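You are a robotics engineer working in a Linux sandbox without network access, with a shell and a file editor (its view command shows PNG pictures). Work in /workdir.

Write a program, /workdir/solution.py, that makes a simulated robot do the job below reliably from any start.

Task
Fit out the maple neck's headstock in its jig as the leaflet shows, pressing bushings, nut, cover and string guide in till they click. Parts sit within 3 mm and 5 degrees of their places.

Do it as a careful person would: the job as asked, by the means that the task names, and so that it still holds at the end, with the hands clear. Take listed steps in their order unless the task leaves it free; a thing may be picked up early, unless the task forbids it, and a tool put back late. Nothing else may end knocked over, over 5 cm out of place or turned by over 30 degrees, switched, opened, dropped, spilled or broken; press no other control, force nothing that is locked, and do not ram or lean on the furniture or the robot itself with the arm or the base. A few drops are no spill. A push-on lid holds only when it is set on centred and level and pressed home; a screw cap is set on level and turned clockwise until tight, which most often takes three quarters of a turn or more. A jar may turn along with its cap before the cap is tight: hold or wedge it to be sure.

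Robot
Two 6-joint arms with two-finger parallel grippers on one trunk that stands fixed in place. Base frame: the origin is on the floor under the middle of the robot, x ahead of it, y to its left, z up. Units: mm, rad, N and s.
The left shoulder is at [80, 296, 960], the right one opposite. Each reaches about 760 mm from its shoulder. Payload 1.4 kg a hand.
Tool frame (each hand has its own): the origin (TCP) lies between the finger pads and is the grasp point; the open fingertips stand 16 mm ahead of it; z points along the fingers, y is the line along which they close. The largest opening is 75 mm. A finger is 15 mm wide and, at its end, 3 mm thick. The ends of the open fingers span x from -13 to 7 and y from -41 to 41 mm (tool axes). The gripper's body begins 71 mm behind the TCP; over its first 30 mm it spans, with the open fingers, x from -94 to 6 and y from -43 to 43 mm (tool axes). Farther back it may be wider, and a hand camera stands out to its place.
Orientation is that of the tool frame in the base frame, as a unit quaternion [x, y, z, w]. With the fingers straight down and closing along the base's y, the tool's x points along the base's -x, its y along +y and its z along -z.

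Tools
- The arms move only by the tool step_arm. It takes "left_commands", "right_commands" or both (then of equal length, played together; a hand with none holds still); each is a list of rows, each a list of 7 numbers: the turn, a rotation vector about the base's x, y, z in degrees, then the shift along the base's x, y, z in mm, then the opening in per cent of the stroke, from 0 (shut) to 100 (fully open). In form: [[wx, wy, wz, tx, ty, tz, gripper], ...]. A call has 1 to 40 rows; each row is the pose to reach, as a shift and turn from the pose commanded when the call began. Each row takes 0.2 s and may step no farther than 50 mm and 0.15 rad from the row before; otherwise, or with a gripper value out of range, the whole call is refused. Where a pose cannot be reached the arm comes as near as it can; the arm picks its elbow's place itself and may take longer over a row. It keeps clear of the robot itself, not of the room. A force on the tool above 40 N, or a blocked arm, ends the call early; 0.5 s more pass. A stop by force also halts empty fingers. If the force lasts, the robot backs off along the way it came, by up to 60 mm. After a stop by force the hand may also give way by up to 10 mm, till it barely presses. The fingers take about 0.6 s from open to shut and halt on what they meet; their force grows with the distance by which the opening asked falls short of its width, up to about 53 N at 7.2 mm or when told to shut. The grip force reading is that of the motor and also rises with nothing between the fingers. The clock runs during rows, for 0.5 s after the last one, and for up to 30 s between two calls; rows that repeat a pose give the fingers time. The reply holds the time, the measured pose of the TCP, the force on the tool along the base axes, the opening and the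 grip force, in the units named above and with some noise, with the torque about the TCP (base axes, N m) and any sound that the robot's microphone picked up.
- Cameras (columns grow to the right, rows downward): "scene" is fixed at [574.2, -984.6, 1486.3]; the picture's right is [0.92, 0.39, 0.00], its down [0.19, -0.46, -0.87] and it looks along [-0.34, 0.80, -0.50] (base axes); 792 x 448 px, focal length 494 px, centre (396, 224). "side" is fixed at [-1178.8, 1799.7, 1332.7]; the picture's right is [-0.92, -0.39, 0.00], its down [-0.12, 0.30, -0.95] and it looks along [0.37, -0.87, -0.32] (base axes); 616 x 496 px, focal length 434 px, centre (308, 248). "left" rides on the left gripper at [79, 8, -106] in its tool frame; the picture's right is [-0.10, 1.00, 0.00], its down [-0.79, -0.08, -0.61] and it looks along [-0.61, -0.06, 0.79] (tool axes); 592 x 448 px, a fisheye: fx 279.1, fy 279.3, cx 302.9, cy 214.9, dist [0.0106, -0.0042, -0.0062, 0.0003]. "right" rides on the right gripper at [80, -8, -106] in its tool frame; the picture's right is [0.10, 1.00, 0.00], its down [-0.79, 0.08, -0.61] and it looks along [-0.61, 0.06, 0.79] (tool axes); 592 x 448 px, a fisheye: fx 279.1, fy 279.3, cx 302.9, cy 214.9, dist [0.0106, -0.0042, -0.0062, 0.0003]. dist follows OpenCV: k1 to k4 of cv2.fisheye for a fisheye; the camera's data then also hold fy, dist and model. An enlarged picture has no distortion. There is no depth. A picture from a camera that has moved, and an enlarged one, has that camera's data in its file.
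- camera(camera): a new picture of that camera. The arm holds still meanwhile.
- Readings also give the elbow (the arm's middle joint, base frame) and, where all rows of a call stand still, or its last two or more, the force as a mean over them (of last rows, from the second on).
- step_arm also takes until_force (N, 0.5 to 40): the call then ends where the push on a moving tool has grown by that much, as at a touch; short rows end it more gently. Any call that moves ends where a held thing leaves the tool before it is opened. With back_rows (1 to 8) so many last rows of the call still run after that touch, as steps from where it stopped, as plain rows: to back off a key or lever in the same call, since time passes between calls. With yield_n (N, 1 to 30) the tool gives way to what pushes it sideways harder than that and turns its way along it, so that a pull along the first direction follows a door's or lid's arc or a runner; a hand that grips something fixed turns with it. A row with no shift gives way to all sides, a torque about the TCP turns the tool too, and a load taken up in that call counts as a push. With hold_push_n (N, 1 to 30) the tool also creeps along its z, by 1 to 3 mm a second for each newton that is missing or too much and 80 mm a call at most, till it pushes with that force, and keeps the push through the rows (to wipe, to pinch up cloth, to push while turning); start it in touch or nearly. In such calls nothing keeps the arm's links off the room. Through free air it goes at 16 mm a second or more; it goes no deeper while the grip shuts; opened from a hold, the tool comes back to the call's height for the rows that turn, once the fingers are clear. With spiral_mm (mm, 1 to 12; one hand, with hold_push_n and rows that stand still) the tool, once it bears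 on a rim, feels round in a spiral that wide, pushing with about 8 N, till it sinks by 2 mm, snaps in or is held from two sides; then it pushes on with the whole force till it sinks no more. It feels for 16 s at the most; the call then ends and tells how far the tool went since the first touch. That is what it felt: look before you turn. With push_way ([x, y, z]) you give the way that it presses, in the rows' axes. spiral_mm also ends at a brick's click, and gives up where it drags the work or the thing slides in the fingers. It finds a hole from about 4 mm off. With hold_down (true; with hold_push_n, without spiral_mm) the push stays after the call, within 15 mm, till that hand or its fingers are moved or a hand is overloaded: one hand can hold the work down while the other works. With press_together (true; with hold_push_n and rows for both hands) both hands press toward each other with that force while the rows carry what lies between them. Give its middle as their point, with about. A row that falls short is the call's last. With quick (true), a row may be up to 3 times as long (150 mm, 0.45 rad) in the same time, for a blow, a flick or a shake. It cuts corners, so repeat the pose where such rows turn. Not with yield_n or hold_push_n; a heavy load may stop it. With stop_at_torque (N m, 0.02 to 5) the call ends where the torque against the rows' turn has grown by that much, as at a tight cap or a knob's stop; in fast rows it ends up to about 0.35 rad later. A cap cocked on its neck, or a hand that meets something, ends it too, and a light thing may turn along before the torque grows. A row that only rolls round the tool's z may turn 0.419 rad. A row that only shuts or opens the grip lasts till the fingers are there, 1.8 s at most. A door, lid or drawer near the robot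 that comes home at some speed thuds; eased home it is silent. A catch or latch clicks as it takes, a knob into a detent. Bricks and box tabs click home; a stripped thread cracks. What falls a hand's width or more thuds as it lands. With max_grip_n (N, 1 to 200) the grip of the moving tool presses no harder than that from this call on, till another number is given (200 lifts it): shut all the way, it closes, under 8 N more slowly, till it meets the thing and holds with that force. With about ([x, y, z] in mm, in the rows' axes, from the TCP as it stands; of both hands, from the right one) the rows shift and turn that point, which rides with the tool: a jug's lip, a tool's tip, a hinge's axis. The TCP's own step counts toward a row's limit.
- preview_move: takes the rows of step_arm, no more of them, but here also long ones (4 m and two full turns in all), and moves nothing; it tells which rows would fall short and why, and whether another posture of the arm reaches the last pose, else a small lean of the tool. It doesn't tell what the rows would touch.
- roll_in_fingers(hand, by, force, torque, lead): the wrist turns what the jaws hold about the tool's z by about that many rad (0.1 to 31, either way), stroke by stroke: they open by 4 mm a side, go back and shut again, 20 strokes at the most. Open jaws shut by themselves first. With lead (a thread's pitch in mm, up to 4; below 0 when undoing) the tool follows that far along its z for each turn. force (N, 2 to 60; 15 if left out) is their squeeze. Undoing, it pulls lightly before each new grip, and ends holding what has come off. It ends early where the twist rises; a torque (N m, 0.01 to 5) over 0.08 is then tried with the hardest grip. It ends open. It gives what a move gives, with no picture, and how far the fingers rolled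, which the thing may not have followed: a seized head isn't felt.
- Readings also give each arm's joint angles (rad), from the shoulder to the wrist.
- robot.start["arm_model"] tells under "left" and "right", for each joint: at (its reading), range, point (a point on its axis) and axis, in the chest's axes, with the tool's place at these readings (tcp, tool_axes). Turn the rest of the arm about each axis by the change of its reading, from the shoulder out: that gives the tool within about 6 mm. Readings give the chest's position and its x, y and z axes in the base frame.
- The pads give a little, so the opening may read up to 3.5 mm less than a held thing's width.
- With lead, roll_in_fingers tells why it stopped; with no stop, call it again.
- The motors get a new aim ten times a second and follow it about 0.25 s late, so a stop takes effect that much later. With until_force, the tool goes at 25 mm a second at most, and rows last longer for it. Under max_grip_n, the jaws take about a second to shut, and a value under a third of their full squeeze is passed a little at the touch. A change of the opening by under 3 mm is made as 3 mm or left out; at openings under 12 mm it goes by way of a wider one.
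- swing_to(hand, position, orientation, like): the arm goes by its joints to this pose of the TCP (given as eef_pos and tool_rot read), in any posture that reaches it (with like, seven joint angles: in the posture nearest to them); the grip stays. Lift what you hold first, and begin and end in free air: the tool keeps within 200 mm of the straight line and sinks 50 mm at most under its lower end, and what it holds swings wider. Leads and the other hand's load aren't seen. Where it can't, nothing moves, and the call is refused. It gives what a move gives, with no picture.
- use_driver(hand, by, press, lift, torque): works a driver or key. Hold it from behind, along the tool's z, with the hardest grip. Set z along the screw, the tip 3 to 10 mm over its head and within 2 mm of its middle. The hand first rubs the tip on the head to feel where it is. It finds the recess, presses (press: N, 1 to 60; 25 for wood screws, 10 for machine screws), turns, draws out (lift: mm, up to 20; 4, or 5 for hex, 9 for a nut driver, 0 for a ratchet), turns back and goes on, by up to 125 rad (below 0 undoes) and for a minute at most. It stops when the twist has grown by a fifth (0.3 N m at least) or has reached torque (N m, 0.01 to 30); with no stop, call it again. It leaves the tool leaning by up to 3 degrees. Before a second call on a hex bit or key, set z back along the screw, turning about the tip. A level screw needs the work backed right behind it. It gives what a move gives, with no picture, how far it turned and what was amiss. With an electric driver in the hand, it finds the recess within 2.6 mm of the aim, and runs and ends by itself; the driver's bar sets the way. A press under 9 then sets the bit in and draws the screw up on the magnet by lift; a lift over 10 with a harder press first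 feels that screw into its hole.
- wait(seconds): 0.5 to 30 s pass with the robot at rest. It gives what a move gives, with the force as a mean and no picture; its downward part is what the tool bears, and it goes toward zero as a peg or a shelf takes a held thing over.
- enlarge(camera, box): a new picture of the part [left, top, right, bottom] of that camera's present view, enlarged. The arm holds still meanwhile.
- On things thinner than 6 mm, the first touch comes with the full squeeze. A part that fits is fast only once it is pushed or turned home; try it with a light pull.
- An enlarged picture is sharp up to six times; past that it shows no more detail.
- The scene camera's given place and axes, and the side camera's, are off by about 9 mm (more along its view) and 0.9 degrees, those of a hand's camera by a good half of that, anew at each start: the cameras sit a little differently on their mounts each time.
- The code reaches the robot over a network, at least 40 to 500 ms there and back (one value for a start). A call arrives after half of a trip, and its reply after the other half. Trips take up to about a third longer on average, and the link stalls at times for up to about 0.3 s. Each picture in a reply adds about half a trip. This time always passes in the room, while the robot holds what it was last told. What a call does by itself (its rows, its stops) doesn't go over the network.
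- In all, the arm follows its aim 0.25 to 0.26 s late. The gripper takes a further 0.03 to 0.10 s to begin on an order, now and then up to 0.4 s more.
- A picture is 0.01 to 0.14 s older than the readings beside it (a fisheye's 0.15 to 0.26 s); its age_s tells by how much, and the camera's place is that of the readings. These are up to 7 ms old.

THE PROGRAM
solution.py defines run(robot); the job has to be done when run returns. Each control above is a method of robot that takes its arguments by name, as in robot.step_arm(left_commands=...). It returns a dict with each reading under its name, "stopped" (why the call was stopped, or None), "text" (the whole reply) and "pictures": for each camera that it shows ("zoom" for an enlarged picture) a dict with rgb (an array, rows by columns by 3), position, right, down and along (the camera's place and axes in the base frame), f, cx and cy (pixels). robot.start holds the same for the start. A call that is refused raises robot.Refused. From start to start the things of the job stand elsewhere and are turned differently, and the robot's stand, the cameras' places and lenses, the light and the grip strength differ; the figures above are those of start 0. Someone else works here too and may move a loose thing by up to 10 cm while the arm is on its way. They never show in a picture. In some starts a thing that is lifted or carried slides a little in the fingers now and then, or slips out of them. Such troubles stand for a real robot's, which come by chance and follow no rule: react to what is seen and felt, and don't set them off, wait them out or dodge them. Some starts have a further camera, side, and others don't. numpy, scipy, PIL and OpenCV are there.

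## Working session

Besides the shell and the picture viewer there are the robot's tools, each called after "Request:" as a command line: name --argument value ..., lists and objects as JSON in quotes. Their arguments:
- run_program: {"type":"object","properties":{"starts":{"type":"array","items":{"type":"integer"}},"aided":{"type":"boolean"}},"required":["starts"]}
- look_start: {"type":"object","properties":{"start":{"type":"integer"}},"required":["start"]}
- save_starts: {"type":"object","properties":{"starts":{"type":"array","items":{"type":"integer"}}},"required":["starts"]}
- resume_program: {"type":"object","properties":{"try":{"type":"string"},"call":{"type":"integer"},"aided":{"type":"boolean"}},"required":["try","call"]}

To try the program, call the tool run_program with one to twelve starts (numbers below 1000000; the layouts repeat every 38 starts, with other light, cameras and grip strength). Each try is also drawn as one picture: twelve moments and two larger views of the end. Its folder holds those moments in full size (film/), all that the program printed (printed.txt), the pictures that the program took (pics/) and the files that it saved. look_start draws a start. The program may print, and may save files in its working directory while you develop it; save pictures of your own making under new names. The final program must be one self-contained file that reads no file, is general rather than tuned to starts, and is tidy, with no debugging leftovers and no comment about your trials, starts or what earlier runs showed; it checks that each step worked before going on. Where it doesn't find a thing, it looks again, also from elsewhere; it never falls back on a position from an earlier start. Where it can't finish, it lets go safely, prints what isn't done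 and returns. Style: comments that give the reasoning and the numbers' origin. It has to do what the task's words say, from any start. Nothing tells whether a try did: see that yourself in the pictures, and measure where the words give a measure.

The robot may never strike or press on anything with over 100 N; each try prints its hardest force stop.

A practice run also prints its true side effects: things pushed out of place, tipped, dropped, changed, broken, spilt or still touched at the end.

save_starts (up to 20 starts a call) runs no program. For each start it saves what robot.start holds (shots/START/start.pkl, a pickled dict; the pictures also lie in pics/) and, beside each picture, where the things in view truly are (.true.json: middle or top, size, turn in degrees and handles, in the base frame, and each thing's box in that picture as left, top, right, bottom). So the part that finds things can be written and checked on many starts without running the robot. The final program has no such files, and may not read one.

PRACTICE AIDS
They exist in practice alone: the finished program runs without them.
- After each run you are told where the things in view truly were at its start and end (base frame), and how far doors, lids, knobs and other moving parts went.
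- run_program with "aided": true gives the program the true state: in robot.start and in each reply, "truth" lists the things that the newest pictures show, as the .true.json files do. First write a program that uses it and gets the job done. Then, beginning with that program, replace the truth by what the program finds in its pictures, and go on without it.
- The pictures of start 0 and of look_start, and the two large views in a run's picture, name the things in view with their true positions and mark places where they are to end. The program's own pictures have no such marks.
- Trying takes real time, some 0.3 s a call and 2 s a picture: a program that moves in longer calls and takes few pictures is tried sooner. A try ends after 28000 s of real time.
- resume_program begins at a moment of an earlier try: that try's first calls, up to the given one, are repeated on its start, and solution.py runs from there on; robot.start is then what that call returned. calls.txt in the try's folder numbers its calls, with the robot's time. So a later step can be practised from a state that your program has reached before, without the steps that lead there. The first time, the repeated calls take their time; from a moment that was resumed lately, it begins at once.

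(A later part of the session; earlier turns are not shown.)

```bash
cd /workdir; cat dev/src/i_run.py dev/src/f_job.py
```

```text
# --------------------------------------------------------------------------- the job

# The seats, in the jig's frame and in the neck's. The buttons point outward. The far row comes first.
HEAD_SEATS = [shift(x, y, POCKET) @ spin(z=0 if x > 0 else 180) for x, y in HOLES[::-1]]
NECK_SEATS = {BUSHINGS: [shift(x, y, HEADSTOCK - BUSHINGS.entry) for x, y in HOLES[::-1]],
              NUTS: [shift(*NUT_SLOT, FRETBOARD - NUTS.entry)],
              COVERS: [shift(*COVER_SLOT, HEADSTOCK - COVERS.entry)],
              GUIDES: [shift(*GUIDE_HOLE, HEADSTOCK - GUIDES.entry)]}


class Job(Hands):
    """The leaflet's steps."""

    def fill(self, kind, base, seats, middle):
        """Fit a part in each seat, and check them all together."""
        parts = self.bench.all_of(kind)
        for _ in range(4):
            for seat in seats:
                if not any(part.seat is not None and norm((part.seat - seat)[:3, 3]) < 1 for part in parts):
                    self.install(kind, base, seat)
            views = self.views_of(base, middle)
            astray = [part for part in parts if not self.is_seated(views, part, base.T @ part.seat)]
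            if not astray or kind.press is not None:
                return
            for part in astray:
                part.lose(part.T[:3, 3])
        raise Failure(f'not every {kind.name} stays in its place')

    def fit_heads(self):
        self.fill(HEADS, self.bench.jig, HEAD_SEATS, (0, 0, PLATE))

    def lower_neck(self):
        for _ in range(4):
            carrier = NeckCarry(self)
            try:
                return carrier.run()
            except Failure:
                print('MISHAP', __import__('sys').exc_info()[1])  # DEV
                carrier.retreat()
            self.find_neck(carrier.start, 30)
            self.fit_heads()
        raise Failure('the neck does not go onto the jig')

    def fit_on_neck(self, kind):
        seats = NECK_SEATS[kind]
        self.fill(kind, self.bench.neck, seats, np.mean(seats, 0)[:3, 3])

    def finish(self):
        """Lay down whatever is still in a hand, and take the hands away."""
        for arm in self.busy:
            with contextlib.suppress(Failure):
                if arm.part:
                    self.put_away(arm)
            with contextlib.suppress(Failure):
                if arm.held is not None:  # the neck, or a part that could not be carried off: straight down with it
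                    place = arm.tool()[:3, 3]
                    hang = place[2] - (arm.tool() @ arm.held)[2, 3]
                    arm.load = 0
                    arm.move(raised(arm.tool(), min(0, self.bench.ground(place) + max(hang, 18) - place[2])), 4)
                    arm.grip(min(arm.width + 16, 75))
                    arm.held = None
        for arm in self.busy:
            try:
                arm.travel(self.rest_pose(arm), CRUISE + 30)
            except Failure:
                with contextlib.suppress(Failure):
                    arm.swing(arm.angles(self.rest_pose(arm)))
        self.busy = []

    def steps(self):
        return [('finding the things', lambda: (self.calibrate(), self.survey())),
                ('the machine heads', self.fit_heads),
                ('the neck', self.lower_neck),
                ('the bushings', lambda: self.fit_on_neck(BUSHINGS)),
                ('the nut', lambda: self.fit_on_neck(NUTS)),
                ('the truss rod cover', lambda: self.fit_on_neck(COVERS)),
                ('the string guide', lambda: self.fit_on_neck(GUIDES))]


def run(robot):
    job = Job(robot)
    steps, setbacks = job.steps(), 0
    while steps and setbacks < 5:  # a step that is begun again leaves alone what it has done
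        try:
            steps[0][1]()
            checkpoint(job, str(8 - len(steps)))  # DEV
            steps.pop(0)
        except Exception as failure:  # whatever has gone wrong, the hands must be freed
            print(f'Trouble with {steps[0][0]}: {failure}.')
            __import__('traceback').print_exc(file=_out)  # DEV
            setbacks += 1
            job.finish()
    job.finish()
    print('Not done: ' + ', '.join(name for name, _ in steps) if steps else 'The headstock is fitted out.')

# --------------------------------------------------------------------------- finding things

class Eyes:
    """Calibrates the arms and keeps the picture of the bench up to date."""

    # Views (tilt, yaw, distance) that differ enough to tell an arm's errors apart.
    ROUND = ((25, -40, 90), (0, 50, 80), (30, 0, 70), (15, 80, 80), (10, -80, 80))

    def __init__(self, robot):
        self.calibration, self.bench = Calibration(), Bench()
        self.arms = self.right, self.left = [Arm(robot, side, self.calibration) for side in ('right', 'left')]
        self.right.partner, self.left.partner = self.left, self.right
        self.busy = []  # the arms that are out over the bench

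    @staticmethod
    def rest_pose(arm):
        return hand_at((300, np.sign(arm.pivots[0, 1]) * 400, 950))

    def park(self, keep=None):
        for arm in self.busy:
            if arm is not keep:
                arm.travel(self.rest_pose(arm), CRUISE + 18)
        self.busy = [keep] if keep else []

    def go(self, arm, goal, hang=18.0):
        """Take the hand to a pose, over everything on the bench; `hang` mm hang below its TCP."""
        self.park(arm)
        arm.travel(goal, CRUISE + hang)

    def find(self, arm, shape, guess, point, reach, swing):
        """Make a landmark of the shape, whose `point` is within about `reach` mm of where `guess` puts it."""
        for aside in ((0, 0), (0, 90), (-60, -90), (80, 0), (60, 180), (60, -180)):
            T = shift(*aside) @ guess
            self.go(arm, vantage(arm, carry(T, point), 200, 10))
            view = self.bench.mask(hide_fingers(arm.look(), 8))
            T, _ = search(shape, view, turned(T, carry(T, point), np.arange(-swing, swing + 1, 1.5)), reach, 2.0)
            place = carry(T, point)
            try:
                self.go(arm, vantage(arm, place, 150))
            except Failure:
                continue
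            view = self.bench.mask(hide_fingers(arm.look(around(place, 120)), 8))
            fit = locate(shape, view, T, place, 40, 6, range(-24, 25, 8))
            print('find', s6(fit.T), fit.support, fit.count)  # DEV
            if fit.support > 0.68 and fit.count > 100:
                landmark = Landmark(self.calibration, shape, fit.T)
                landmark.sighted(view, fit)
                return landmark
        raise Failure('a thing that the job needs is not to be found')

    def sight(self, arm, landmark, point, tilt, yaw, back, shape=None, doubt=15):
        """Improve the calibration by one more view of a landmark, which may seem `doubt` mm off."""
        place = carry(landmark.T, point)
        self.go(arm, vantage(arm, place, back, tilt, yaw))
        view = self.bench.mask(hide_fingers(arm.look(around(place, 65 + doubt)), 8))
        fit = locate(shape or landmark.shape, view, landmark.T, place, doubt, 3 if doubt < 30 else 6,
                     (0,) if doubt < 30 else range(-24, 25, 8))
        good = fit.support > 0.68 and fit.count > 60
        off = carry(fit.T, point) - place  # DEV
        chi = landmark.sighted(view, fit) if good else -1
        print('sight', arm.side, point, tilt, yaw, off, '%.2f %d chi %.1f' % (fit.support, fit.count, chi))  # DEV
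        return good and chi < 10

    def study_neck(self, arm, places):
        """Sight the neck from all round, at these places along it. False if it has gone from its place."""
        missed = 0
        for view, y in zip(itertools.cycle(self.ROUND), places):
            seen = self.sight(arm, self.bench.neck, (0, y, HEADSTOCK if y < NUT_END else FRETBOARD), *view)
            missed = 0 if seen else missed + 1
            if missed == 2:
                return False
        return True

    def find_neck(self, guess, swing):
        for _ in range(3):
            self.bench.neck = self.find(self.right, NECK, guess, (0, 20, HEADSTOCK), 220, swing)
            if self.study_neck(self.right, (20, 20, 80, 100, 20, 260)):
                return
            guess, swing = self.bench.neck.T, 30
        raise Failure('the neck is not made out')

    def calibrate(self):
        bench, right, left = self.bench, self.right, self.left
        for arm in self.arms:
            arm.swing(arm.angles(self.rest_pose(arm)))
        # The headstock lies in front of the right arm, the jig some 200 mm behind it.
        self.find_neck(shift(350, -250, BENCH), 12)
        bench.jig = self.find(right, JIG, shift(*carry(bench.neck.T, (200, 0, 0))), (0, 0, PLATE), 180, 6)
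        for view in ((35, -35, 80), (30, 40, 80), (30, 0, 50), (10, 0, 70)):
            self.sight(right, bench.jig, (0, 0, PLATE), *view)
        self.sight_fingers(right, (-130, 0, 0))
        for _ in range(3):
            if (any(self.sight(left, bench.neck, (0, y, FRETBOARD), 5, 0, 150, doubt=45) for y in (500, 460))
                    and self.study_neck(left, (500, 480, 430, 400, 480, 260))):
                break
            self.find_neck(bench.neck.T, 30)
        else:
            raise Failure("the left camera does not make out the neck")
        self.sight_fingers(left, (-160, 400, 0))
        for view in ((15, 0, 90), (30, -30, 80)):
            self.sight(left, bench.jig, (0, 538, 42), *view, shape=CRADLE)
        bench.rack = Landmark(self.calibration, RACK, bench.jig.T @ RACK_BY_JIG)
        if not any([self.sight(left, bench.rack, (0, y, RACK_TOP), 5, 0, 110, doubt=6) for y in (210, -55)]):
            bench.rack = self.find(left, RACK, bench.rack.T, (0, 80, RACK_TOP), 120, 6)

    def sight_fingers(self, arm, place):
        """Sight the fingertips against the bench, near a place given in the jig's frame."""
        for step in range(5):
            self.go(arm, hand_at(raised(self.bench.jig.T @ shift(*place), 130)[:3, 3] + (-25 * step, 30 * step, 0), 5))
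            fit = arm.sight_fingers()
            print('fingers', s6(fit.T), fit.support)  # DEV
            if fit.support > 0.6:
                return
        raise Failure(f'the {arm.side} camera does not make out its fingers')

    def examine(self, arm, part, T, reach):
        """Look for the part within `reach` mm of pose T. If it is there, it gets its new pose."""
        kind, place = part.kind, carry(T, part.kind.middle)
        return self.read(self.bench.mask(arm.look(around(place, kind.radius + reach)), part), part, T, reach)

    def read(self, view, part, T, reach):
        kind = part.kind
        floor = min(self.bench.ground(carry(T, kind.middle)), part.shape.bottom(T) + kind.entry + 1)
        fit = recognise(kind, view, turned(T, T[:3, 3], kind.yaws(T, 10)), reach, floor + 0.7)
        print('   see', part.kind.name, s6(fit.T), '%.2f %d' % (fit.support, fit.count))  # DEV
        if fit.support > 0.6 and fit.count > 40:
            part.T = fit.T @ spin(z=-yaw_of(inv(T) @ fit.T) * kind.round)  # a round part's roll doesn't show
            return True
        return False

    def visit(self, arm, part, T, reach):
        """Like `examine`, from a good vantage."""
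        self.go(arm, vantage(arm, carry(T, part.kind.middle), 70))
        return self.examine(arm, part, T, reach)

    def nearer_arm(self, place):
        return min(self.arms, key=lambda arm: norm(place - arm.pivots[0]))

    def glance(self, arm, kind, points=None):
        """A view in which to search for a kind. Between two frets, the fretboard looks like the cover."""
        view = self.bench.mask(arm.look(points))
        if kind is COVERS:
            view.cover(NECK, self.bench.neck.T)
        return view

    def lost(self, kind):
        return [part for part in self.bench.all_of(kind) if part.T is None]

    def inspect(self, arm, part, place):
        """Look at a doubtful find from several sides. A part shows at one pose in two views; a pattern doesn't."""
        kind, fits, pairs = part.kind, {}, []
        for yaw in (-45, 45, 0, -90):
            self.go(arm, vantage(arm, place, 80, 5, yaw))
            view = self.glance(arm, kind, around(place, kind.radius + 14))
            fits[view] = guesses(self.bench, kind, view, place, 14, kind.rests)[:3]
            for one, other in (both for both in itertools.permutations(fits, 2) if view in both):
                for fit in fits[one]:
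                    again = recognise(kind, other, [fit.T], 3, kind.shape.bottom(fit.T) + 0.7)
                    if norm(carry(again.T, kind.middle) - carry(fit.T, kind.middle)) < 2.5:
                        pairs.append((fit, again))
            for fit, again in sorted(pairs, key=lambda pair: -pair[0].merit - pair[1].merit)[:1]:
                print('   inspect', kind.name, s6(fit.T), s6(again.T), 'lean %.0f' % lean_of(fit.T), '%.2f %.2f' % (fit.support, again.support))  # DEV
                if min(fit.support, again.support) > 0.55 and fit.support + again.support > 1.3:
                    part.T = fit.T
                    return
            # From some sides, polished metal hides by mirroring the bench. So one good view earns more looks.
            if len(fits) > 1 and all(fit.support < 0.65 for some in fits.values() for fit in some):
                return

    def scan(self, arm, centre, kind, duds, tiles):
        """From high up, zoom in on the `tiles` and on each spot near `centre` that has the kind's colour.

        `duds` are the places that have been tried in vain.
        """
        bench, hints = self.bench, []
        self.go(arm, vantage(arm, centre, 220))
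        places = spots(self.glance(arm, kind), centre + (0, 0, 12), 240, kind.tone, kind.size)[:10]
        print('scan', arm.side, centre, len(places))  # DEV
        for count, place in enumerate([*tiles, *places]):
            known = any(norm(part.T[:2, 3] - place[:2]) < 22 for part in bench.parts if part.T is not None)
            if len(self.lost(kind)) <= sum(hint.support > 0.85 for hint in hints):
                break
            if count >= len(tiles) and (known or sum(norm(dud - place) < 15 for dud in duds) > 1):
                continue
            view = self.glance(arm, kind, around(place, kind.radius + 20))
            fits = guesses(bench, kind, view, place, 20, kind.rests[:1])
            if fits and fits[0].support > 0.75 and fits[0].T[2, 3] < BENCH + 2 and kind in (HEADS, BUSHINGS):
                self.lost(kind)[0].T = fits[0].T  # standing on the bare bench, these can't be mistaken
                print('   see', kind.name, s6(fits[0].T), '%.2f %d' % (fits[0].support, fits[0].count))  # DEV
                continue
            fits += guesses(bench, kind, view, place, 20, kind.rests[1:])
            hints += sorted((fit for fit in fits if fit.support > 0.5), key=lambda fit: -fit.merit)[:1]
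            print('   hint', place, [(carry(f.T, kind.middle).round().tolist(), round(lean_of(f.T)), round(float(f.support), 2)) for f in sorted(fits, key=lambda f: -f.merit)[:2]])  # DEV
            duds.append(place)
        tried = []
        for hint in sorted(hints, key=lambda hint: -hint.support):
            place = carry(hint.T, kind.middle)
            if self.lost(kind) and len(tried) < 4 and all(norm(place - other) > 10 for other in tried):
                tried.append(place)
                with contextlib.suppress(Failure):  # it may be out of reach
                    self.inspect(arm, self.lost(kind)[0], place)

    def hunt(self, kind, near, closely=False):
        """Search the bench for the lost parts of a kind, beginning near a place and in the strip before the jig.

        Gold hardly stands out on maple, so the first 55 mm round that place can be searched closely, tile by tile.
        """
        strips = [carry(self.bench.jig.T, [(x, y, 0) for y in (-60, 140, 340, 540)]) for x in (-100, -210, 10)]
        tiles = np.vstack([near, ring(*near, 35, 6)])[:7 * closely]
        tiles[:, 2] = self.bench.ground(tiles) + 6
        duds = []
        for centre in [near, *(centre for strip in strips for centre in strip[np.argsort(norm(strip - near))])]:
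            if self.lost(kind):
                self.scan(self.nearer_arm(centre), np.r_[centre[:2], BENCH], kind, duds, tiles)
                tiles = []

    def seek(self, kind):
        """Look for the parts of a kind that have just got lost."""
        for part in self.lost(kind):
            if part.last is not None:
                for T in part.homes[::-1]:
                    if part.T is None and norm((part.last - T[:3, 3])[:2]) < 60:
                        self.visit(self.nearer_arm(part.last), part, T, 8)
                self.hunt(kind, part.last, closely=True)
                part.last = None

    def survey(self):
        """Find all the parts: those of the rack at their places there, the machine heads on the bench."""
        bench, left = self.bench, self.left
        places = [(NUTS, -78, RACK_TOP), (GUIDES, -42, 4), (COVERS, 0, 8)] + [(BUSHINGS, y, RACK_TOP) for _, y in PINS]
        for first in range(0, len(places), 3):
            self.go(left, vantage(left, carry(bench.rack.T, (0, places[first + 1][1], RACK_TOP)), 90))
            for kind, y, z in places[first:first + 3]:
                self.examine(left, self.lost(kind)[0], bench.rack.T @ shift(0, y, z), 18)
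        self.hunt(HEADS, carry(bench.jig.T, (-100, 40, 0)))
        for kind, y, _ in places[:4]:
            self.hunt(kind, carry(bench.rack.T, (0, y, 0)))
        for part in bench.parts:
            part.homes = [] if part.T is None else [part.T]
```

```bash
cd /workdir; cat dev/src/c_vision.py; cat dev/q.py; cat dev/xres.py; cat dev/mk.sh
```

```text
# --------------------------------------------------------------------------- seeing

def to_pixels(lens, points):
    """Pixel places of points given in the camera's frame; (0, 0) is the first pixel's middle."""
    x, y, z = np.moveaxis(points, -1, 0)
    if 'dist' in lens:
        radius = np.hypot(x, y) + 1e-9
        angle = np.arctan2(radius, z)
        gain = angle * np.polyval(np.r_[lens['dist'][::-1], 1], angle ** 2) / radius
    else:
        gain = 1 / np.maximum(z, 1e-3)
    return np.stack([lens['cx'] + lens['f'] * gain * x, lens['cy'] + lens.get('fy', lens['f']) * gain * y], -1) - 0.5


def sample(image, pixels):
    return cv2.remap(image, pixels.astype('f4'), None, cv2.INTER_LINEAR)


def tones(rgb):
    """Lightness and yellowness as logarithms, which keep their contrast in a shadow."""
    return np.stack([np.log(rgb.mean(-1) + 40) * 1.4,
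                     np.log((rgb[..., :2].mean(-1) + 12) / (rgb[..., 2] + 12)) * 1.2], -1)


class View:
    """A picture, the pose of the camera that took it, and the mask of its usable pixels."""

    def __init__(self, picture, T):
        self.lens, self.T = picture, T
        self.rgb = cv2.GaussianBlur(picture['rgb'].astype('f4'), (0, 0), 0.7)
        self.arm = self.state = self.tool = self.width = None  # the arm that took it, and how that stood
        self.error = np.eye(4)  # the correction that has been made to T and to the tool's pose
        self.clear = None
        self.uncover()

    def uncover(self):
        self.clear = np.zeros(self.rgb.shape[:2], 'u1')
        self.clear[4:-4, 4:-4] = 1

    def project(self, points):
        return to_pixels(self.lens, carry(inv(self.T), points))

    def cover(self, shape, T, margin=1.0, floor=-np.inf):
        """Rule out the pixels that a shape hides (above `floor`), and `margin` mm round them."""
        for solid in shape.solids:
            points = carry(T, solid.outline(carry(inv(T), self.T[:3, 3]), 3.0)[0])
            points = points[carry(inv(self.T), points)[:, 2] > 20]  # the rest lies far outside the picture
            if len(points) < 3 or points[:, 2].max() < floor:
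                continue
            points[:, 2] = np.maximum(points[:, 2], floor)
            scale = self.lens['f'] / norm(points.mean(0) - self.T[:3, 3])
            outline = cv2.convexHull(np.clip(self.project(points), -9000, 9000).round().astype('i4'))
            cv2.fillConvexPoly(self.clear, outline, 0)
            cv2.polylines(self.clear, [outline], True, 0, int(2 * margin * scale) + 1)

    def edges(self, shape, T, floor=-np.inf):
        """The shape's edges that should show here: points, tones, pixels, outward normals."""
        points, way, tone = shape.edges(carry(inv(T), self.T[:3, 3]))
        world = carry(T, points)
        pixels = self.project(world)
        along = unit(self.project(carry(T, points + 0.01 * way)) - pixels)
        keep = (sample(self.clear, np.clip(pixels, -9, 9000)[None])[0] > 0) & (world[:, 2] > floor)
        distance = norm(world - self.T[:3, 3])
        keep &= distance < 2.5 * distance[keep].min(initial=np.inf)  # the far ones of a slanting view blur together
        return points[keep], tone[keep], pixels[keep], along[keep][:, ::-1] * (-1, 1)


def find_edges(view, pixels, normals, tone, reach):
    """For each pixel, how far along its normal the nearest good edge lies, and how strong it is."""
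    stride = np.maximum(reach / 12, 0.5)[:, None]
    offsets = np.arange(-16, 17) * stride
    line = pixels[:, None] + offsets[..., None] * normals[:, None]
    along = normals[:, None, ::-1] * (-1, 1) * np.maximum(stride, 0.8)[..., None]
    rgb = np.mean([sample(view.rgb, line + k * along) for k in range(-2, 3)], 0, float)
    # A logarithm would pull a blurred edge toward its dark side, so its tangent is used here.
    mean = rgb.mean(1, keepdims=True)
    profile = (tones(mean + 0.01 * (rgb - mean)) - tones(mean)) * 100
    drop = (profile[:, :-4] + profile[:, 1:-3] - profile[:, 3:-1] - profile[:, 4:]) / 2
    plain = norm(drop)
    known = np.any(tone, axis=1)[:, None]
    strength = np.where(known, 0.75 * np.maximum((drop * tone[:, None]).sum(-1), 0) + 0.25 * plain, plain)
    strength *= sample(view.clear, line[:, 2:-2]) > 0
    left, middle, right = strength[:, :-2], strength[:, 1:-1], strength[:, 2:]
    peak = offsets[:, 3:-3] + 0.5 * stride * (left - right) / np.minimum(left + right - 2 * middle, -1e-6)
    merit = np.sqrt(middle) * (middle >= np.maximum(left, right)) * np.exp(-(peak / reach[:, None]) ** 2)
    pick = np.arange(len(pixels)), merit.argmax(1)
    return peak[pick], middle[pick] * (merit[pick] > 0)


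class Fit:
    """A shape's pose from its edges in the views, starting at T, which is known to within `spread`.

    T: the pose found. info: what the pictures alone tell of it (inverse covariance of a nudge in
    the shape's frame). support: the share of the expected edges that are there. count: their number.
    """

    def __init__(self, shape, views, T, spread, reach=2.0, floor=-np.inf, frame=None):
        # `spread` holds in `frame`, if one is given. The 7th unknown: edges that all lie a little outside.
        local = np.eye(4) if frame is None else inv(frame) @ T
        about = np.eye(7)
        about[:3, :3] = about[3:6, 3:6] = local[:3, :3]
        about[:3, 3:6] = np.cross(local[:3, 3], local[:3, :3].T).T
        prior = about.T @ np.diag(np.r_[spread, 0.1] ** -2.0) @ about
        self.T, self.info, self.support, self.count = T, np.zeros((6, 6)), 0.0, 0
        for radius in np.geomspace(reach, 0.5, 5).tolist() + [0.5]:
            rows = [self.measure(shape, view, radius, floor) for view in views]
            slope, miss, strength = (np.concatenate(column) for column in zip(*rows))
            if len(miss) < 8:
                return
            drift = np.r_[six_of(inv(T) @ self.T), 0]
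            step = np.zeros(7)
            for _ in range(6):
                rest = miss - slope @ step
                # Edges are good to about 0.06 mm, but neighbours err alike: 40 count in full at most.
                weight = (strength / (strength + 0.08)) ** 2 / (1 + (3 * rest / radius) ** 2) ** 2
                weight *= min(1, 40 / len(miss)) / (0.06 * radius / 0.5) ** 2
                info = slope.T @ (slope * weight[:, None])
                step = np.linalg.solve(info + prior, slope.T @ (weight * miss) - prior @ drift)
            self.T = self.T @ nudge(step)
        self.info = info[:6, :6] - np.outer(info[6, :6], info[6, :6]) / (info[6, 6] + prior[6, 6])
        self.support = np.mean((np.abs(miss - slope @ step) < 0.25) & (strength > 0.05))
        self.count = len(miss)

    @property
    def merit(self):
        """Edges found less edges missed, to compare poses that show different edges."""
        return self.count * (2 * self.support - 1)

    def measure(self, shape, view, radius, floor):
        points, tone, pixels, normals = view.edges(shape, self.T, floor)
        if not len(points):
            return np.zeros((0, 7)), np.zeros(0), np.zeros(0)
        moved = view.project(carry(self.T, points[:, None] + 0.01 * np.eye(3))) - pixels[:, None]
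        pull = (moved * normals[:, None]).sum(-1) / 0.01  # pixels along the normal for each mm
        scale = norm(pull)
        offset, strength = find_edges(view, pixels, normals, tone, np.maximum(radius * scale, 2.0))
        slope = np.c_[pull, np.cross(points, pull), scale] / scale[:, None]
        return slope, offset / scale, strength


def search(shape, view, poses, reach, grain=1.0, floor=-np.inf):
    """Slide the shape level, up to `reach` mm from each of the poses (which share one place).

    Gives the best pose and the share of the shape's edges that it explains. The picture is
    resampled on a level plane, `grain` mm a pixel, where sliding is a correlation.
    """
    eye = view.T[:3, 3]
    drawn = []
    for T in poses:
        points, way, tone = shape.edges(carry(inv(T), eye))
        middle = np.array(view.clear.shape[::-1]) / 2
        keep = (np.abs(view.project(carry(T, points)) - middle) < 1.2 * middle).all(1)
        keep &= (carry(T, points)[:, 2] > floor) & (unit(eye - carry(T, points))[:, 2] > 0.15)  # not seen edge-on
        if keep.sum() < 8:
            return poses[0], 0.0
        drawn.append((carry(T, points[keep]), carry(T, (points + 0.01 * way)[keep]), tone[keep]))
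    level = np.median(drawn[0][0][:, 2])

    def flatten(points):
        return (eye + (points - eye) * (level - eye[2]) / (points[:, 2:] - eye[2]))[:, :2] / grain

    every = flatten(np.vstack([d[0] for d in drawn]))
    low, pad = np.floor(every.min(0)).astype(int), int(reach / grain)
    size = np.ceil(every.max(0)).astype(int) - low + 1
    x, y = np.meshgrid(*(np.arange(a - pad, a + n + pad) * grain for a, n in zip(low, size)), indexing='ij')
    pixels = np.clip(view.project(np.dstack([x, y, np.full(x.shape, level)])), -9, 9000)
    blur = 0.4 * grain * view.lens['f'] / norm(drawn[0][0].mean(0) - eye)
    image = cv2.GaussianBlur(tones(sample(cv2.GaussianBlur(view.rgb, (0, 0), blur), pixels)), (0, 0), 1.0)
    clear = cv2.erode(sample(view.clear, pixels), np.ones((5, 5), 'u1')).astype('f4')
    gx, gy = np.gradient(image, axis=(0, 1))
    # Every clear edge counts alike, so that a faint outline that fits beats a bright one that doesn't.
    gain = clear / np.sqrt((gx ** 2 + gy ** 2).sum(-1) + 0.04 ** 2)
    gx, gy = gx * gain[..., None], gy * gain[..., None]
    fields = [*np.moveaxis(np.dstack([gx, gy]), -1, 0), (gx ** 2 - gy ** 2).sum(-1), (2 * gx * gy).sum(-1), clear]
    best, found = -1.0, poses[0]
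    for T, (points, ahead, tone) in zip(poses, drawn):
        place = flatten(points)
        tx, ty = unit(flatten(ahead) - place).T
        plain = ~np.any(tone, axis=1)
        weights = [*(-ty * tone.T), *(tx * tone.T), plain * (ty ** 2 - tx ** 2), plain * -2 * tx * ty, tx * 0 + 1]
        sums = []
        for field, weight in zip(fields, weights):
            stamp = np.zeros(size, 'f4')
            np.add.at(stamp, tuple((place.round().astype(int) - low).T), weight)
            sums.append(cv2.matchTemplate(field.astype('f4'), stamp, cv2.TM_CCORR) if weight.any() else 0)
        score = sum(sums[:-1]) / np.maximum(sums[-1], min(0.7 * len(place), 200))
        if score.max() > best:
            i, j = np.unravel_index(score.argmax(), score.shape)
            best, found = score.max(), shift((i - pad) * grain, (j - pad) * grain) @ T
    return found, best


def spots(view, centre, reach, tone, size):
    """Places within `reach` of `centre`, at its height, where a patch under `size` mm has this tone."""
    x, y = np.meshgrid(*(np.arange(c - reach, c + reach) for c in centre[:2]), indexing='ij')
    places = np.dstack([x, y, np.full(x.shape, centre[2])])
    pixels = np.clip(view.project(places), -9, 9000)
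    image = (tones(sample(view.rgb, pixels)) @ tone).astype('f4')
    clear = cv2.erode(sample(view.clear, pixels), np.ones((5, 5), 'u1')) > 0
    image[~clear] = np.median(image[clear]) if clear.any() else 0
    disc = cv2.getStructuringElement(cv2.MORPH_ELLIPSE, (size, size))
    image = cv2.GaussianBlur(cv2.morphologyEx(image, cv2.MORPH_TOPHAT, disc), (0, 0), size / 7)
    peaks = (image >= cv2.dilate(image, disc)) & (image > 0.12) & clear
    return places[peaks][np.argsort(-image[peaks])]
exec(open('/workdir/dev/lib.py').read())
def calls(r,lo,hi):
    for n in range(lo,hi+1):
        name,kw,rep=r.log['calls'][n-1]
        side='left' if any('left' in str(k)+str(v if isinstance(v,str) else '') for k,v in kw.items()) else 'right'
        if name in('camera','enlarge'): print(n,name,side);continue
        rows=kw.get(side+'_commands',[])
        print(n,name,side,len(rows),'g%.0f'%rows[-1][6] if rows else '',np.array(rep.get(side+'_eef_pos',0)),'w',rep.get(side+'_width'),'q',np.array(rep.get(side+'_joint angles',0)),rep.get('heard') or '',(rep.get('stopped') or '')[:60])
def truth(r,n,name):
    t=r.log['calls'][n-1][2].get('truth') or []
    return [x for x in t if name in x['name']]
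def pic(d,n):
    """A View of call n of a run of the final build, at the camera pose that the robot gave."""
    ns=[int(l.split()[0]) for l in open(d+'/calls.txt') if l.split()[-1] in('enlarge','camera')]
    fs=[f for f in sorted(glob.glob(d+'/pics/*.png'),key=lambda f:int(os.path.basename(f).split('_')[0])) if not os.path.basename(f).startswith('000_')]
    f=dict(zip(ns,fs))[n];c=json.load(open(f[:-4]+'.json'));c['rgb']=np.array(Image.open(f).convert('RGB'))
    return View(c,camT(c))

def resumed(robot):
    import json
    idx=json.load(open('/workdir/dev/ck.json'));s=robot.start
    if 'right_eef_pos' not in s: s=robot.wait(seconds=0.5)
    me=np.r_[s['right_eef_pos'],s['left_eef_pos']]
    path=min(idx,key=lambda p:norm(np.array(idx[p][:6])-me));print('restore',path,norm(np.array(idx[path][:6])-me))
    job=restore(robot,path);job.right.partner,job.left.partner=job.left,job.right
    return job
#!/bin/sh
# dev build: sources + optional experiment + logging
cd /workdir; cat dev/src/*.py $@ dev/log.py > solution.py; python3 -c "import ast;ast.parse(open('solution.py').read())"; python3 -m pyflakes solution.py 2>/dev/null
```

```bash
cd /workdir; cat dev/log.py; cat dev/lib.py; sed -n 120,200p runs/057_start21/calls.txt | cut -c1-100 | head -90
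```

```text
# ======================= development only
import pickle as _pk, time as _time
import builtins as _bi,sys as _sys
_out=open('dev.txt','w')
def print(*a,**k):
    _bi.print(*a,file=_out,flush=True)
    if str(a[0]).startswith(('Trouble','Not done','The head','calls')): _bi.print(*a)
_LOG={'calls':[],'views':[],'notes':[]}
class _Rec:
    def __init__(s,r): s._r=r;s.start=r.start;s.Refused=r.Refused;s.n=0
    def __getattr__(s,name):
        def f(**kw):
            s.n+=1;_LOG['n']=s.n
            if s.n>2200: raise SystemExit('dev call limit')
            try: r=getattr(s._r,name)(**kw)
            except Exception as e:
                _LOG['calls'].append((name,kw,{'error':str(e)}));raise
            _LOG['calls'].append((name,kw,{k:(v if k!='pictures' else {c:{a:b for a,b in p.items() if a!='rgb'} for c,p in v.items()}) for k,v in r.items()}))
            if name=='step_arm' and _LOG.get('talk',1):
                t=[l for l in r['text'].split('\n') if not l.startswith(('time_s','left_','right_','chest ','left joints','right joints','left joint','right joint','stops so far'))]
                if t: print('   #%d'%s.n,' | '.join(t)[:400])
            return r
        return f
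_look=Arm.look
def _look2(self,*a,**k):
    v=_look(self,*a,**k);v.n=_LOG['n']
    _LOG['views'].append(dict(n=v.n,side=self.side,T=v.T,tool=v.tool,width=v.width,state=v.state,lens={a:b for a,b in v.lens.items() if a!='rgb'}))
    return v
Arm.look=_look2
_Fit=Fit.__init__
def _Fit2(self,shape,views,T,*a,**k):
    _Fit(self,shape,views,T,*a,**k)
    name=[n for n,s in globals().items() if s is shape]
    _LOG['notes'].append(dict(kind='fit',shape=name[0] if name else '?',views=[getattr(v,'n',0) for v in views],T0=T,T=self.T,support=self.support,count=self.count,a=a,k=k))
Fit.__init__=_Fit2
_run_arms=run_arms
def run_arms(plans,**k):
    before={a:(a.q.copy(),a.q_aim.copy()) for a in plans}
    try: return _run_arms(plans,**k)
    finally:
        import sys
        for a in plans: _LOG['notes'].append(dict(kind='run',n=_LOG['n'],side=a.side,who=[sys._getframe(i).f_code.co_name for i in (1,2,3)],q0=before[a][0],aim0=before[a][1],aims=np.array(plans[a]),q=a.q.copy(),tool=a.tool(),J=a.forward(a.q)[1],k=k))
np.set_printoptions(precision=2,suppress=True,linewidth=200)
def s6(T): s=six_of(T);return np.r_[s[:3],np.degrees(s[3:])]
class _P(_pk.Pickler):
    def persistent_id(s,o):
        if isinstance(o,_Rec): return 'robot'
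        if isinstance(o,(type,Shape)) or type(o).__name__ in ('function','Kind'):
            for n,g in globals().items():
                if g is o: return n
def checkpoint(obj,name):
    with open('ck_%s.pkl'%name,'wb') as f: _P(f).dump(obj)
    print('== checkpoint',name,'call',_LOG['n'])
def restore(robot,path):
    class U(_pk.Unpickler):
        def persistent_load(s,n): return robot if n=='robot' else globals()[n]
    return U(open(path,'rb')).load()
_run=run
def run(robot):
    t0=_time.time();rec=_Rec(robot)
    try: _run(rec)
    finally:
        _LOG['start']={k:(v if k!='pictures' else {c:{a:b for a,b in p.items() if a!='rgb'} for c,p in v.items()}) for k,v in robot.start.items()}
        _pk.dump(_LOG,open('log.pkl','wb'));print('calls',rec.n,'pics',len(_LOG['views']),'real %.0f s cpu %.0f s'%(_time.time()-t0,_time.process_time()))
import sys,glob,pickle,os,json,time
from PIL import Image,ImageDraw
for _f in sorted(glob.glob('/workdir/dev/src/*.py')): exec(compile(open(_f).read(),_f,'exec'))
np.set_printoptions(precision=2,suppress=True,linewidth=170)
def overlay(view,items,text='',floor=-1e9,out=None):
    a=np.array(view.lens['rgb']);a=np.where(view.clear[...,None]>0,a,(a*0.6+[0,0,70]).astype('u1'))
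    im=Image.fromarray(a.astype('u1'));d=ImageDraw.Draw(im)
    for k,(sh,T) in enumerate(items):
        for u in view.edges(sh,T,floor)[2]: d.rectangle([u[0],u[1],u[0]+1,u[1]+1],fill=['red','lime','cyan','magenta'][k%4])
    d.text((3,3),text,fill='red')
    return im
def sheet(ims,cols,out='v/a.png',scale=1):
    w=max(i.width for i in ims);h=max(i.height for i in ims);M=Image.new('RGB',(w*cols,h*((len(ims)+cols-1)//cols)))
    for k,i in enumerate(ims): M.paste(i,(k%cols*w,k//cols*h))
    if scale!=1: M=M.resize((int(M.width*scale),int(M.height*scale)),Image.LANCZOS)
    M.save(out)
def sfm_views():
    st,V,X=pickle.load(open('/workdir/dev/sfm3.pkl','rb'));Q,t,s=pickle.load(open('/workdir/dev/align.pkl','rb'))
    for v in V:
        T=np.eye(4);T[:3,3]=s*Q@v['P']+t;T[:3,:3]=Q@v['Rt'];v['T']=T
    return st,V
def camT(c):
    T=np.eye(4);T[:3,:3]=Rotation.from_matrix(np.array([c['right'],c['down'],c['along']]).T).as_matrix();T[:3,3]=c['position'];return T
def show6(T): s=six_of(T);return np.r_[s[:3],np.degrees(s[3:])]
from scipy.optimize import least_squares
from scipy.spatial import cKDTree
def measure(build,p0,views,fixed=(),reaches=(1.5,1,.6,.4,.3),floor=-1e9,quiet=False,sig=None):
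    """build(p) -> list of (shape,T) or per-view list via callable; refines parameters"""
    names=[k for k in p0 if k not in fixed];x=np.array([p0[k] for k in names],float);x00=x.copy()
    P=lambda x:type('P',(),{**p0,**dict(zip(names,x))})
    def contours(x):
        items=build(P(x));out=[]
        for i,v in enumerate(views):
            it=items(i) if callable(items) else items
            e=[(v.edges(sh,T,floor),T) for sh,T in it]
            out.append((np.vstack([a[2] for a,T in e]),np.vstack([a[3] for a,T in e]),np.vstack([a[1] for a,T in e]),np.concatenate([v.lens['f']/carry(inv(v.T)@T,a[0])[:,2] for a,T in e])))
        return out
    for rg in reaches:
        M=[]
        for v,(px,n,tone,sc) in zip(views,contours(x)):
            if len(px)<3: M.append(None);continue
            d,s=find_edges(v,px,n,tone,np.maximum(rg*sc,2));ok=s>0.06
            M.append((px[ok]+d[ok,None]*n[ok],px[ok],n[ok],sc[ok]))
        def res(x):
            r=[]
            for m,(px,n,tone,sc) in zip(M,contours(x)):
                if m is None or not len(m[0]): continue
                j=cKDTree(np.c_[px,n*8]).query(np.c_[m[1],m[2]*8])[1]
                nn=unit(n[j]+m[2]);r.append(((m[0]-px[j])*nn).sum(1)/m[3]*np.minimum(1,m[3]/5))
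            return np.concatenate(r)
        r0=res(x);J=np.array([np.clip((res(x+0.05*e)-res(x-0.05*e))/0.1,-30,30) for e in np.eye(len(x))]).T;dx=np.zeros(len(x))
        for _ in range(10):
            w=1/(1+((r0+J@dx)/(rg/3))**2)**2;H=J.T@(J*w[:,None])+0.05*np.eye(len(x));dx=-np.linalg.solve(H,J.T@(r0*w)+0.05*(x-x00))
        x=x+dx
    sd=np.sqrt(np.diag(np.linalg.inv(H)))*0.15
    if not quiet: print(len(r0),'pts med %.3f'%np.median(np.abs(r0+J@dx)),' '.join('%s=%.2f%s'%(k,v,'(%.1f)'%s if s>0.1 else '') for k,v,s in zip(names,x,sd)))
    return P(x)
def crop(view,items,P,mm,out=440,floor=-1e9,text=''):
    u=view.project(np.array(P,float));h=mm*view.lens['f']/norm(view.T[:3,3]-P)
    im=Image.fromarray(view.lens['rgb']).transform((out,out),Image.EXTENT,(u[0]-h+.5,u[1]-h+.5,u[0]+h+.5,u[1]+h+.5),Image.BICUBIC);d=ImageDraw.Draw(im)
    for k,(sh,T) in enumerate(items):
        for q in (view.edges(sh,T,floor)[2]-u+h)*out/2/h: d.rectangle([q[0]-.5,q[1]-.5,q[0]+.5,q[1]+.5],fill=['red','lime','cyan','magenta'][k%4])
    d.text((2,2),text,fill='red');return im
class Run:
    def __init__(s,n):
        s.dir=n if os.path.isdir(str(n)) else sorted(glob.glob('/workdir/runs/%03d_*'%int(n)))[0]
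        s.log=pickle.load(open(s.dir+'/log.pkl','rb'))
        fs=[f for f in sorted(glob.glob(s.dir+'/pics/*.png'),key=lambda f:int(os.path.basename(f).split('_')[0])) if not os.path.basename(f).startswith('000_')]
        s.info={v['n']:v for v in s.log['views']};s.files={}
        k=max(0,len(fs)-len(s.log['views']))
        for v in s.log['views']:
            if k<len(fs): s.files[v['n']]=fs[k];k+=1
    def view(s,n,hide=None):
        v=s.info[n];w=View(dict(v['lens'],rgb=np.array(Image.open(s.files[n]).convert('RGB'))),v['T']);w.tool=v['tool'];w.width=v['width'];w.n=n;w.side=v['side'];w.state=v['state']
        if hide is not None: hide_fingers(w,hide)
        return w
    def fits(s,lo=0,hi=1e9): return [f for f in s.log['notes'] if f['kind']=='fit' and lo<=f['views'][-1]<=hi]
    def show(s,lo,hi,cols=4,scale=.75,hide=1.5,out='v/a.png'):
        ims=[]
        for n in s.info:
            if lo<=n<=hi:
                fs=[f for f in s.fits(n,n) if f['shape']!='?']
                best={}
                for f in fs: best[f['shape'],tuple((f['T'][:2,3]/15).round())]=f
                ims.append(overlay(s.view(n,hide),[(globals()[f['shape']],f['T']) for f in best.values()],'%d '%n+' '.join('%s %.2f/%d'%(f['shape'],f['support'],f['count']) for f in best.values())))
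        sheet(ims,cols,out,scale)
def load_ck(path):
    G=globals()
    class U(pickle.Unpickler):
        def persistent_load(s,n): return None if n=='robot' else G[n]
        def find_class(s,m,n):
            if m in('<run_path>','solution','__main__'):
                o=G[n.split('.')[0]]
                for a in n.split('.')[1:]: o=getattr(o,a)
                return o
            return super().find_class(m,n)
    return U(open(path,'rb')).load()
120 232.6 s enlarge
121 234.8 s step_arm
122 236.4 s step_arm
123 238.0 s step_arm
124 239.4 s step_arm
125 241.0 s step_arm
126 242.8 s step_arm
127 244.2 s step_arm
128 246.8 s step_arm
129 247.8 s step_arm
130 250.2 s step_arm
131 250.3 s enlarge
132 254.8 s step_arm
133 254.9 s enlarge
134 259.6 s step_arm
135 259.7 s enlarge
136 265.4 s step_arm
137 265.4 s enlarge
138 267.2 s step_arm
139 269.0 s step_arm
140 270.6 s step_arm
141 272.2 s step_arm
142 273.2 s step_arm
143 275.2 s step_arm
144 279.8 s step_arm
145 279.9 s enlarge
146 282.1 s step_arm
147 283.6 s step_arm
148 285.2 s step_arm
149 287.0 s step_arm
150 288.4 s step_arm
151 291.0 s step_arm
152 292.0 s step_arm
153 294.4 s step_arm
154 294.5 s enlarge
155 299.4 s step_arm
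156 299.5 s enlarge
157 301.2 s step_arm
158 303.0 s step_arm
159 304.0 s step_arm
160 306.0 s step_arm
161 310.4 s step_arm
162 310.5 s enlarge
163 312.7 s step_arm
164 314.3 s step_arm
165 315.7 s step_arm
166 317.3 s step_arm
167 319.1 s step_arm
168 320.5 s step_arm
169 323.1 s step_arm
170 324.1 s step_arm
171 326.5 s step_arm
172 326.6 s enlarge
173 331.9 s step_arm
174 332.1 s enlarge
175 333.8 s step_arm
176 335.6 s step_arm
177 337.2 s step_arm
178 338.2 s step_arm
179 340.2 s step_arm
180 347.4 s step_arm
181 347.5 s enlarge
182 349.6 s step_arm
183 351.2 s step_arm
184 352.6 s step_arm
185 354.2 s step_arm
186 356.0 s step_arm
187 357.4 s step_arm
188 360.0 s step_arm
189 361.2 s step_arm
190 363.6 s step_arm
191 363.7 s enlarge
192 369.9 s step_arm
193 370.0 s enlarge
194 374.6 s step_arm
195 374.7 s enlarge
196 378.7 s step_arm
197 378.8 s enlarge
198 382.1 s step_arm
199 382.2 s camera
200 382.4 s enlarge
```

```bash
cd /workdir; sed -i "s/if s.n>2200/if s.n>globals().get('_LIMIT',2200)/" dev/log.py; echo "_LIMIT=230" > dev/xlim.py; sh dev/mk.sh dev/xlim.py
```

```text
(no output)
```

Request:
run_program --starts '[21,59]' --aided true

```text
start 21: the program crashed; ended at 441 s after 230 calls; force stops 0; side effects: none; picture: runs/058_start21/film.png
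truly, at the start (base frame, mm): fretted maple neck middle [315.0, 38.0, 753.0], turned -91.0 degrees; gold machine head middle [431.0, -23.0, 760.0], turned 107.0 degrees; gold machine head middle [421.0, -79.0, 760.0], turned -96.0 degrees; gold machine head middle [412.0, -129.0, 760.0], turned -81.0 degrees; gold machine head middle [357.0, -369.0, 760.0], turned 67.0 degrees; gold machine head middle [412.0, -242.0, 760.0], turned -111.0 degrees; gold machine head middle [524.0, -378.0, 760.0], turned -47.0 degrees; gold bushing middle [422.0, 358.0, 757.0], turned -86.0 degrees; gold bushing middle [425.0, 313.0, 757.0], turned -90.0 degrees; gold bushing middle [414.0, 277.0, 757.0], turned -85.0 degrees; gold bushing middle [414.0, 243.0, 757.0], turned -90.0 degrees; gold bushing middle [420.0, 195.0, 757.0], turned -83.0 degrees; gold bushing middle [435.0, 153.0, 757.0], turned -93.0 degrees; truss rod cover middle [425.0, 115.0, 753.0], turned -90.0 degrees; silver string guide middle [425.0, 73.0, 753.0], turned -90.0 degrees; white string nut middle [425.0, 37.0, 757.0], turned -90.0 degrees
truly, at the end (base frame, mm): fretted maple neck middle [315.0, 38.0, 753.0], turned -91.0 degrees; gold machine head middle [491.0, -215.0, 777.0], turned 90.0 degrees; gold machine head middle [559.0, -291.0, 777.0], turned -90.0 degrees; gold machine head middle [559.0, -215.0, 777.0], turned -90.0 degrees; gold machine head middle [491.0, -253.0, 777.0], turned 90.0 degrees; gold machine head middle [559.0, -253.0, 777.0], turned -90.0 degrees; gold machine head middle [491.0, -291.0, 777.0], turned 90.0 degrees; gold bushing middle [422.0, 358.0, 757.0], turned -86.0 degrees; gold bushing middle [425.0, 313.0, 757.0], turned -90.0 degrees; gold bushing middle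 [414.0, 277.0, 757.0], turned -85.0 degrees; gold bushing middle [414.0, 243.0, 757.0], turned -90.0 degrees; gold bushing middle [420.0, 195.0, 757.0], turned -83.0 degrees; gold bushing middle [435.0, 153.0, 757.0], turned -93.0 degrees; truss rod cover middle [425.0, 115.0, 753.0], turned -90.0 degrees; silver string guide middle [425.0, 73.0, 753.0], turned -90.0 degrees; white string nut middle [425.0, 37.0, 757.0], turned -90.0 degrees
calls 231 pics 73 real 275 s cpu 57 s
dev call limit

start 59: the program crashed; ended at 448 s after 230 calls; force stops 0; side effects: hs neck is still touched; picture: runs/058_start59/film.png
truly, at the start (base frame, mm): fretted maple neck middle [315.0, 38.0, 753.0], turned -91.0 degrees; gold machine head middle [431.0, -23.0, 760.0], turned 107.0 degrees; gold machine head middle [421.0, -79.0, 760.0], turned -96.0 degrees; gold machine head middle [412.0, -129.0, 760.0], turned -81.0 degrees; gold machine head middle [357.0, -369.0, 760.0], turned 67.0 degrees; gold machine head middle [412.0, -242.0, 760.0], turned -111.0 degrees; gold machine head middle [524.0, -378.0, 760.0], turned -47.0 degrees; gold bushing middle [422.0, 358.0, 757.0], turned -86.0 degrees; gold bushing middle [425.0, 313.0, 757.0], turned -90.0 degrees; gold bushing middle [414.0, 277.0, 757.0], turned -85.0 degrees; gold bushing middle [414.0, 243.0, 757.0], turned -90.0 degrees; gold bushing middle [420.0, 195.0, 757.0], turned -83.0 degrees; gold bushing middle [435.0, 153.0, 757.0], turned -93.0 degrees; truss rod cover middle [425.0, 115.0, 753.0], turned -90.0 degrees; silver string guide middle [425.0, 73.0, 753.0], turned -90.0 degrees; white string nut middle [425.0, 37.0, 757.0], turned -90.0 degrees
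truly, at the end (base frame, mm): fretted maple neck middle [524.0, 1.0, 791.0], turned -90.0 degrees; gold machine head middle [491.0, -215.0, 777.0], turned 90.0 degrees; gold machine head middle [559.0, -291.0, 777.0], turned -90.0 degrees; gold machine head middle [559.0, -215.0, 777.0], turned -90.0 degrees; gold machine head middle [491.0, -253.0, 777.0], turned 90.0 degrees; gold machine head middle [559.0, -253.0, 777.0], turned -90.0 degrees; gold machine head middle [491.0, -291.0, 777.0], turned 90.0 degrees; gold bushing middle [422.0, 358.0, 757.0], turned -86.0 degrees; gold bushing middle [425.0, 313.0, 757.0], turned -90.0 degrees; gold bushing middle [414.0, 277.0, 757.0], turned -85.0 degrees; gold bushing middle [414.0, 243.0, 757.0], turned -90.0 degrees; gold bushing middle [420.0, 195.0, 757.0], turned -83.0 degrees; gold bushing middle [435.0, 153.0, 757.0], turned -93.0 degrees; truss rod cover middle [425.0, 115.0, 753.0], turned -90.0 degrees; silver string guide middle [425.0, 73.0, 753.0], turned -90.0 degrees; white string nut middle [425.0, 37.0, 757.0], turned -90.0 degrees
calls 231 pics 78 real 267 s cpu 32 s
dev call limit
```

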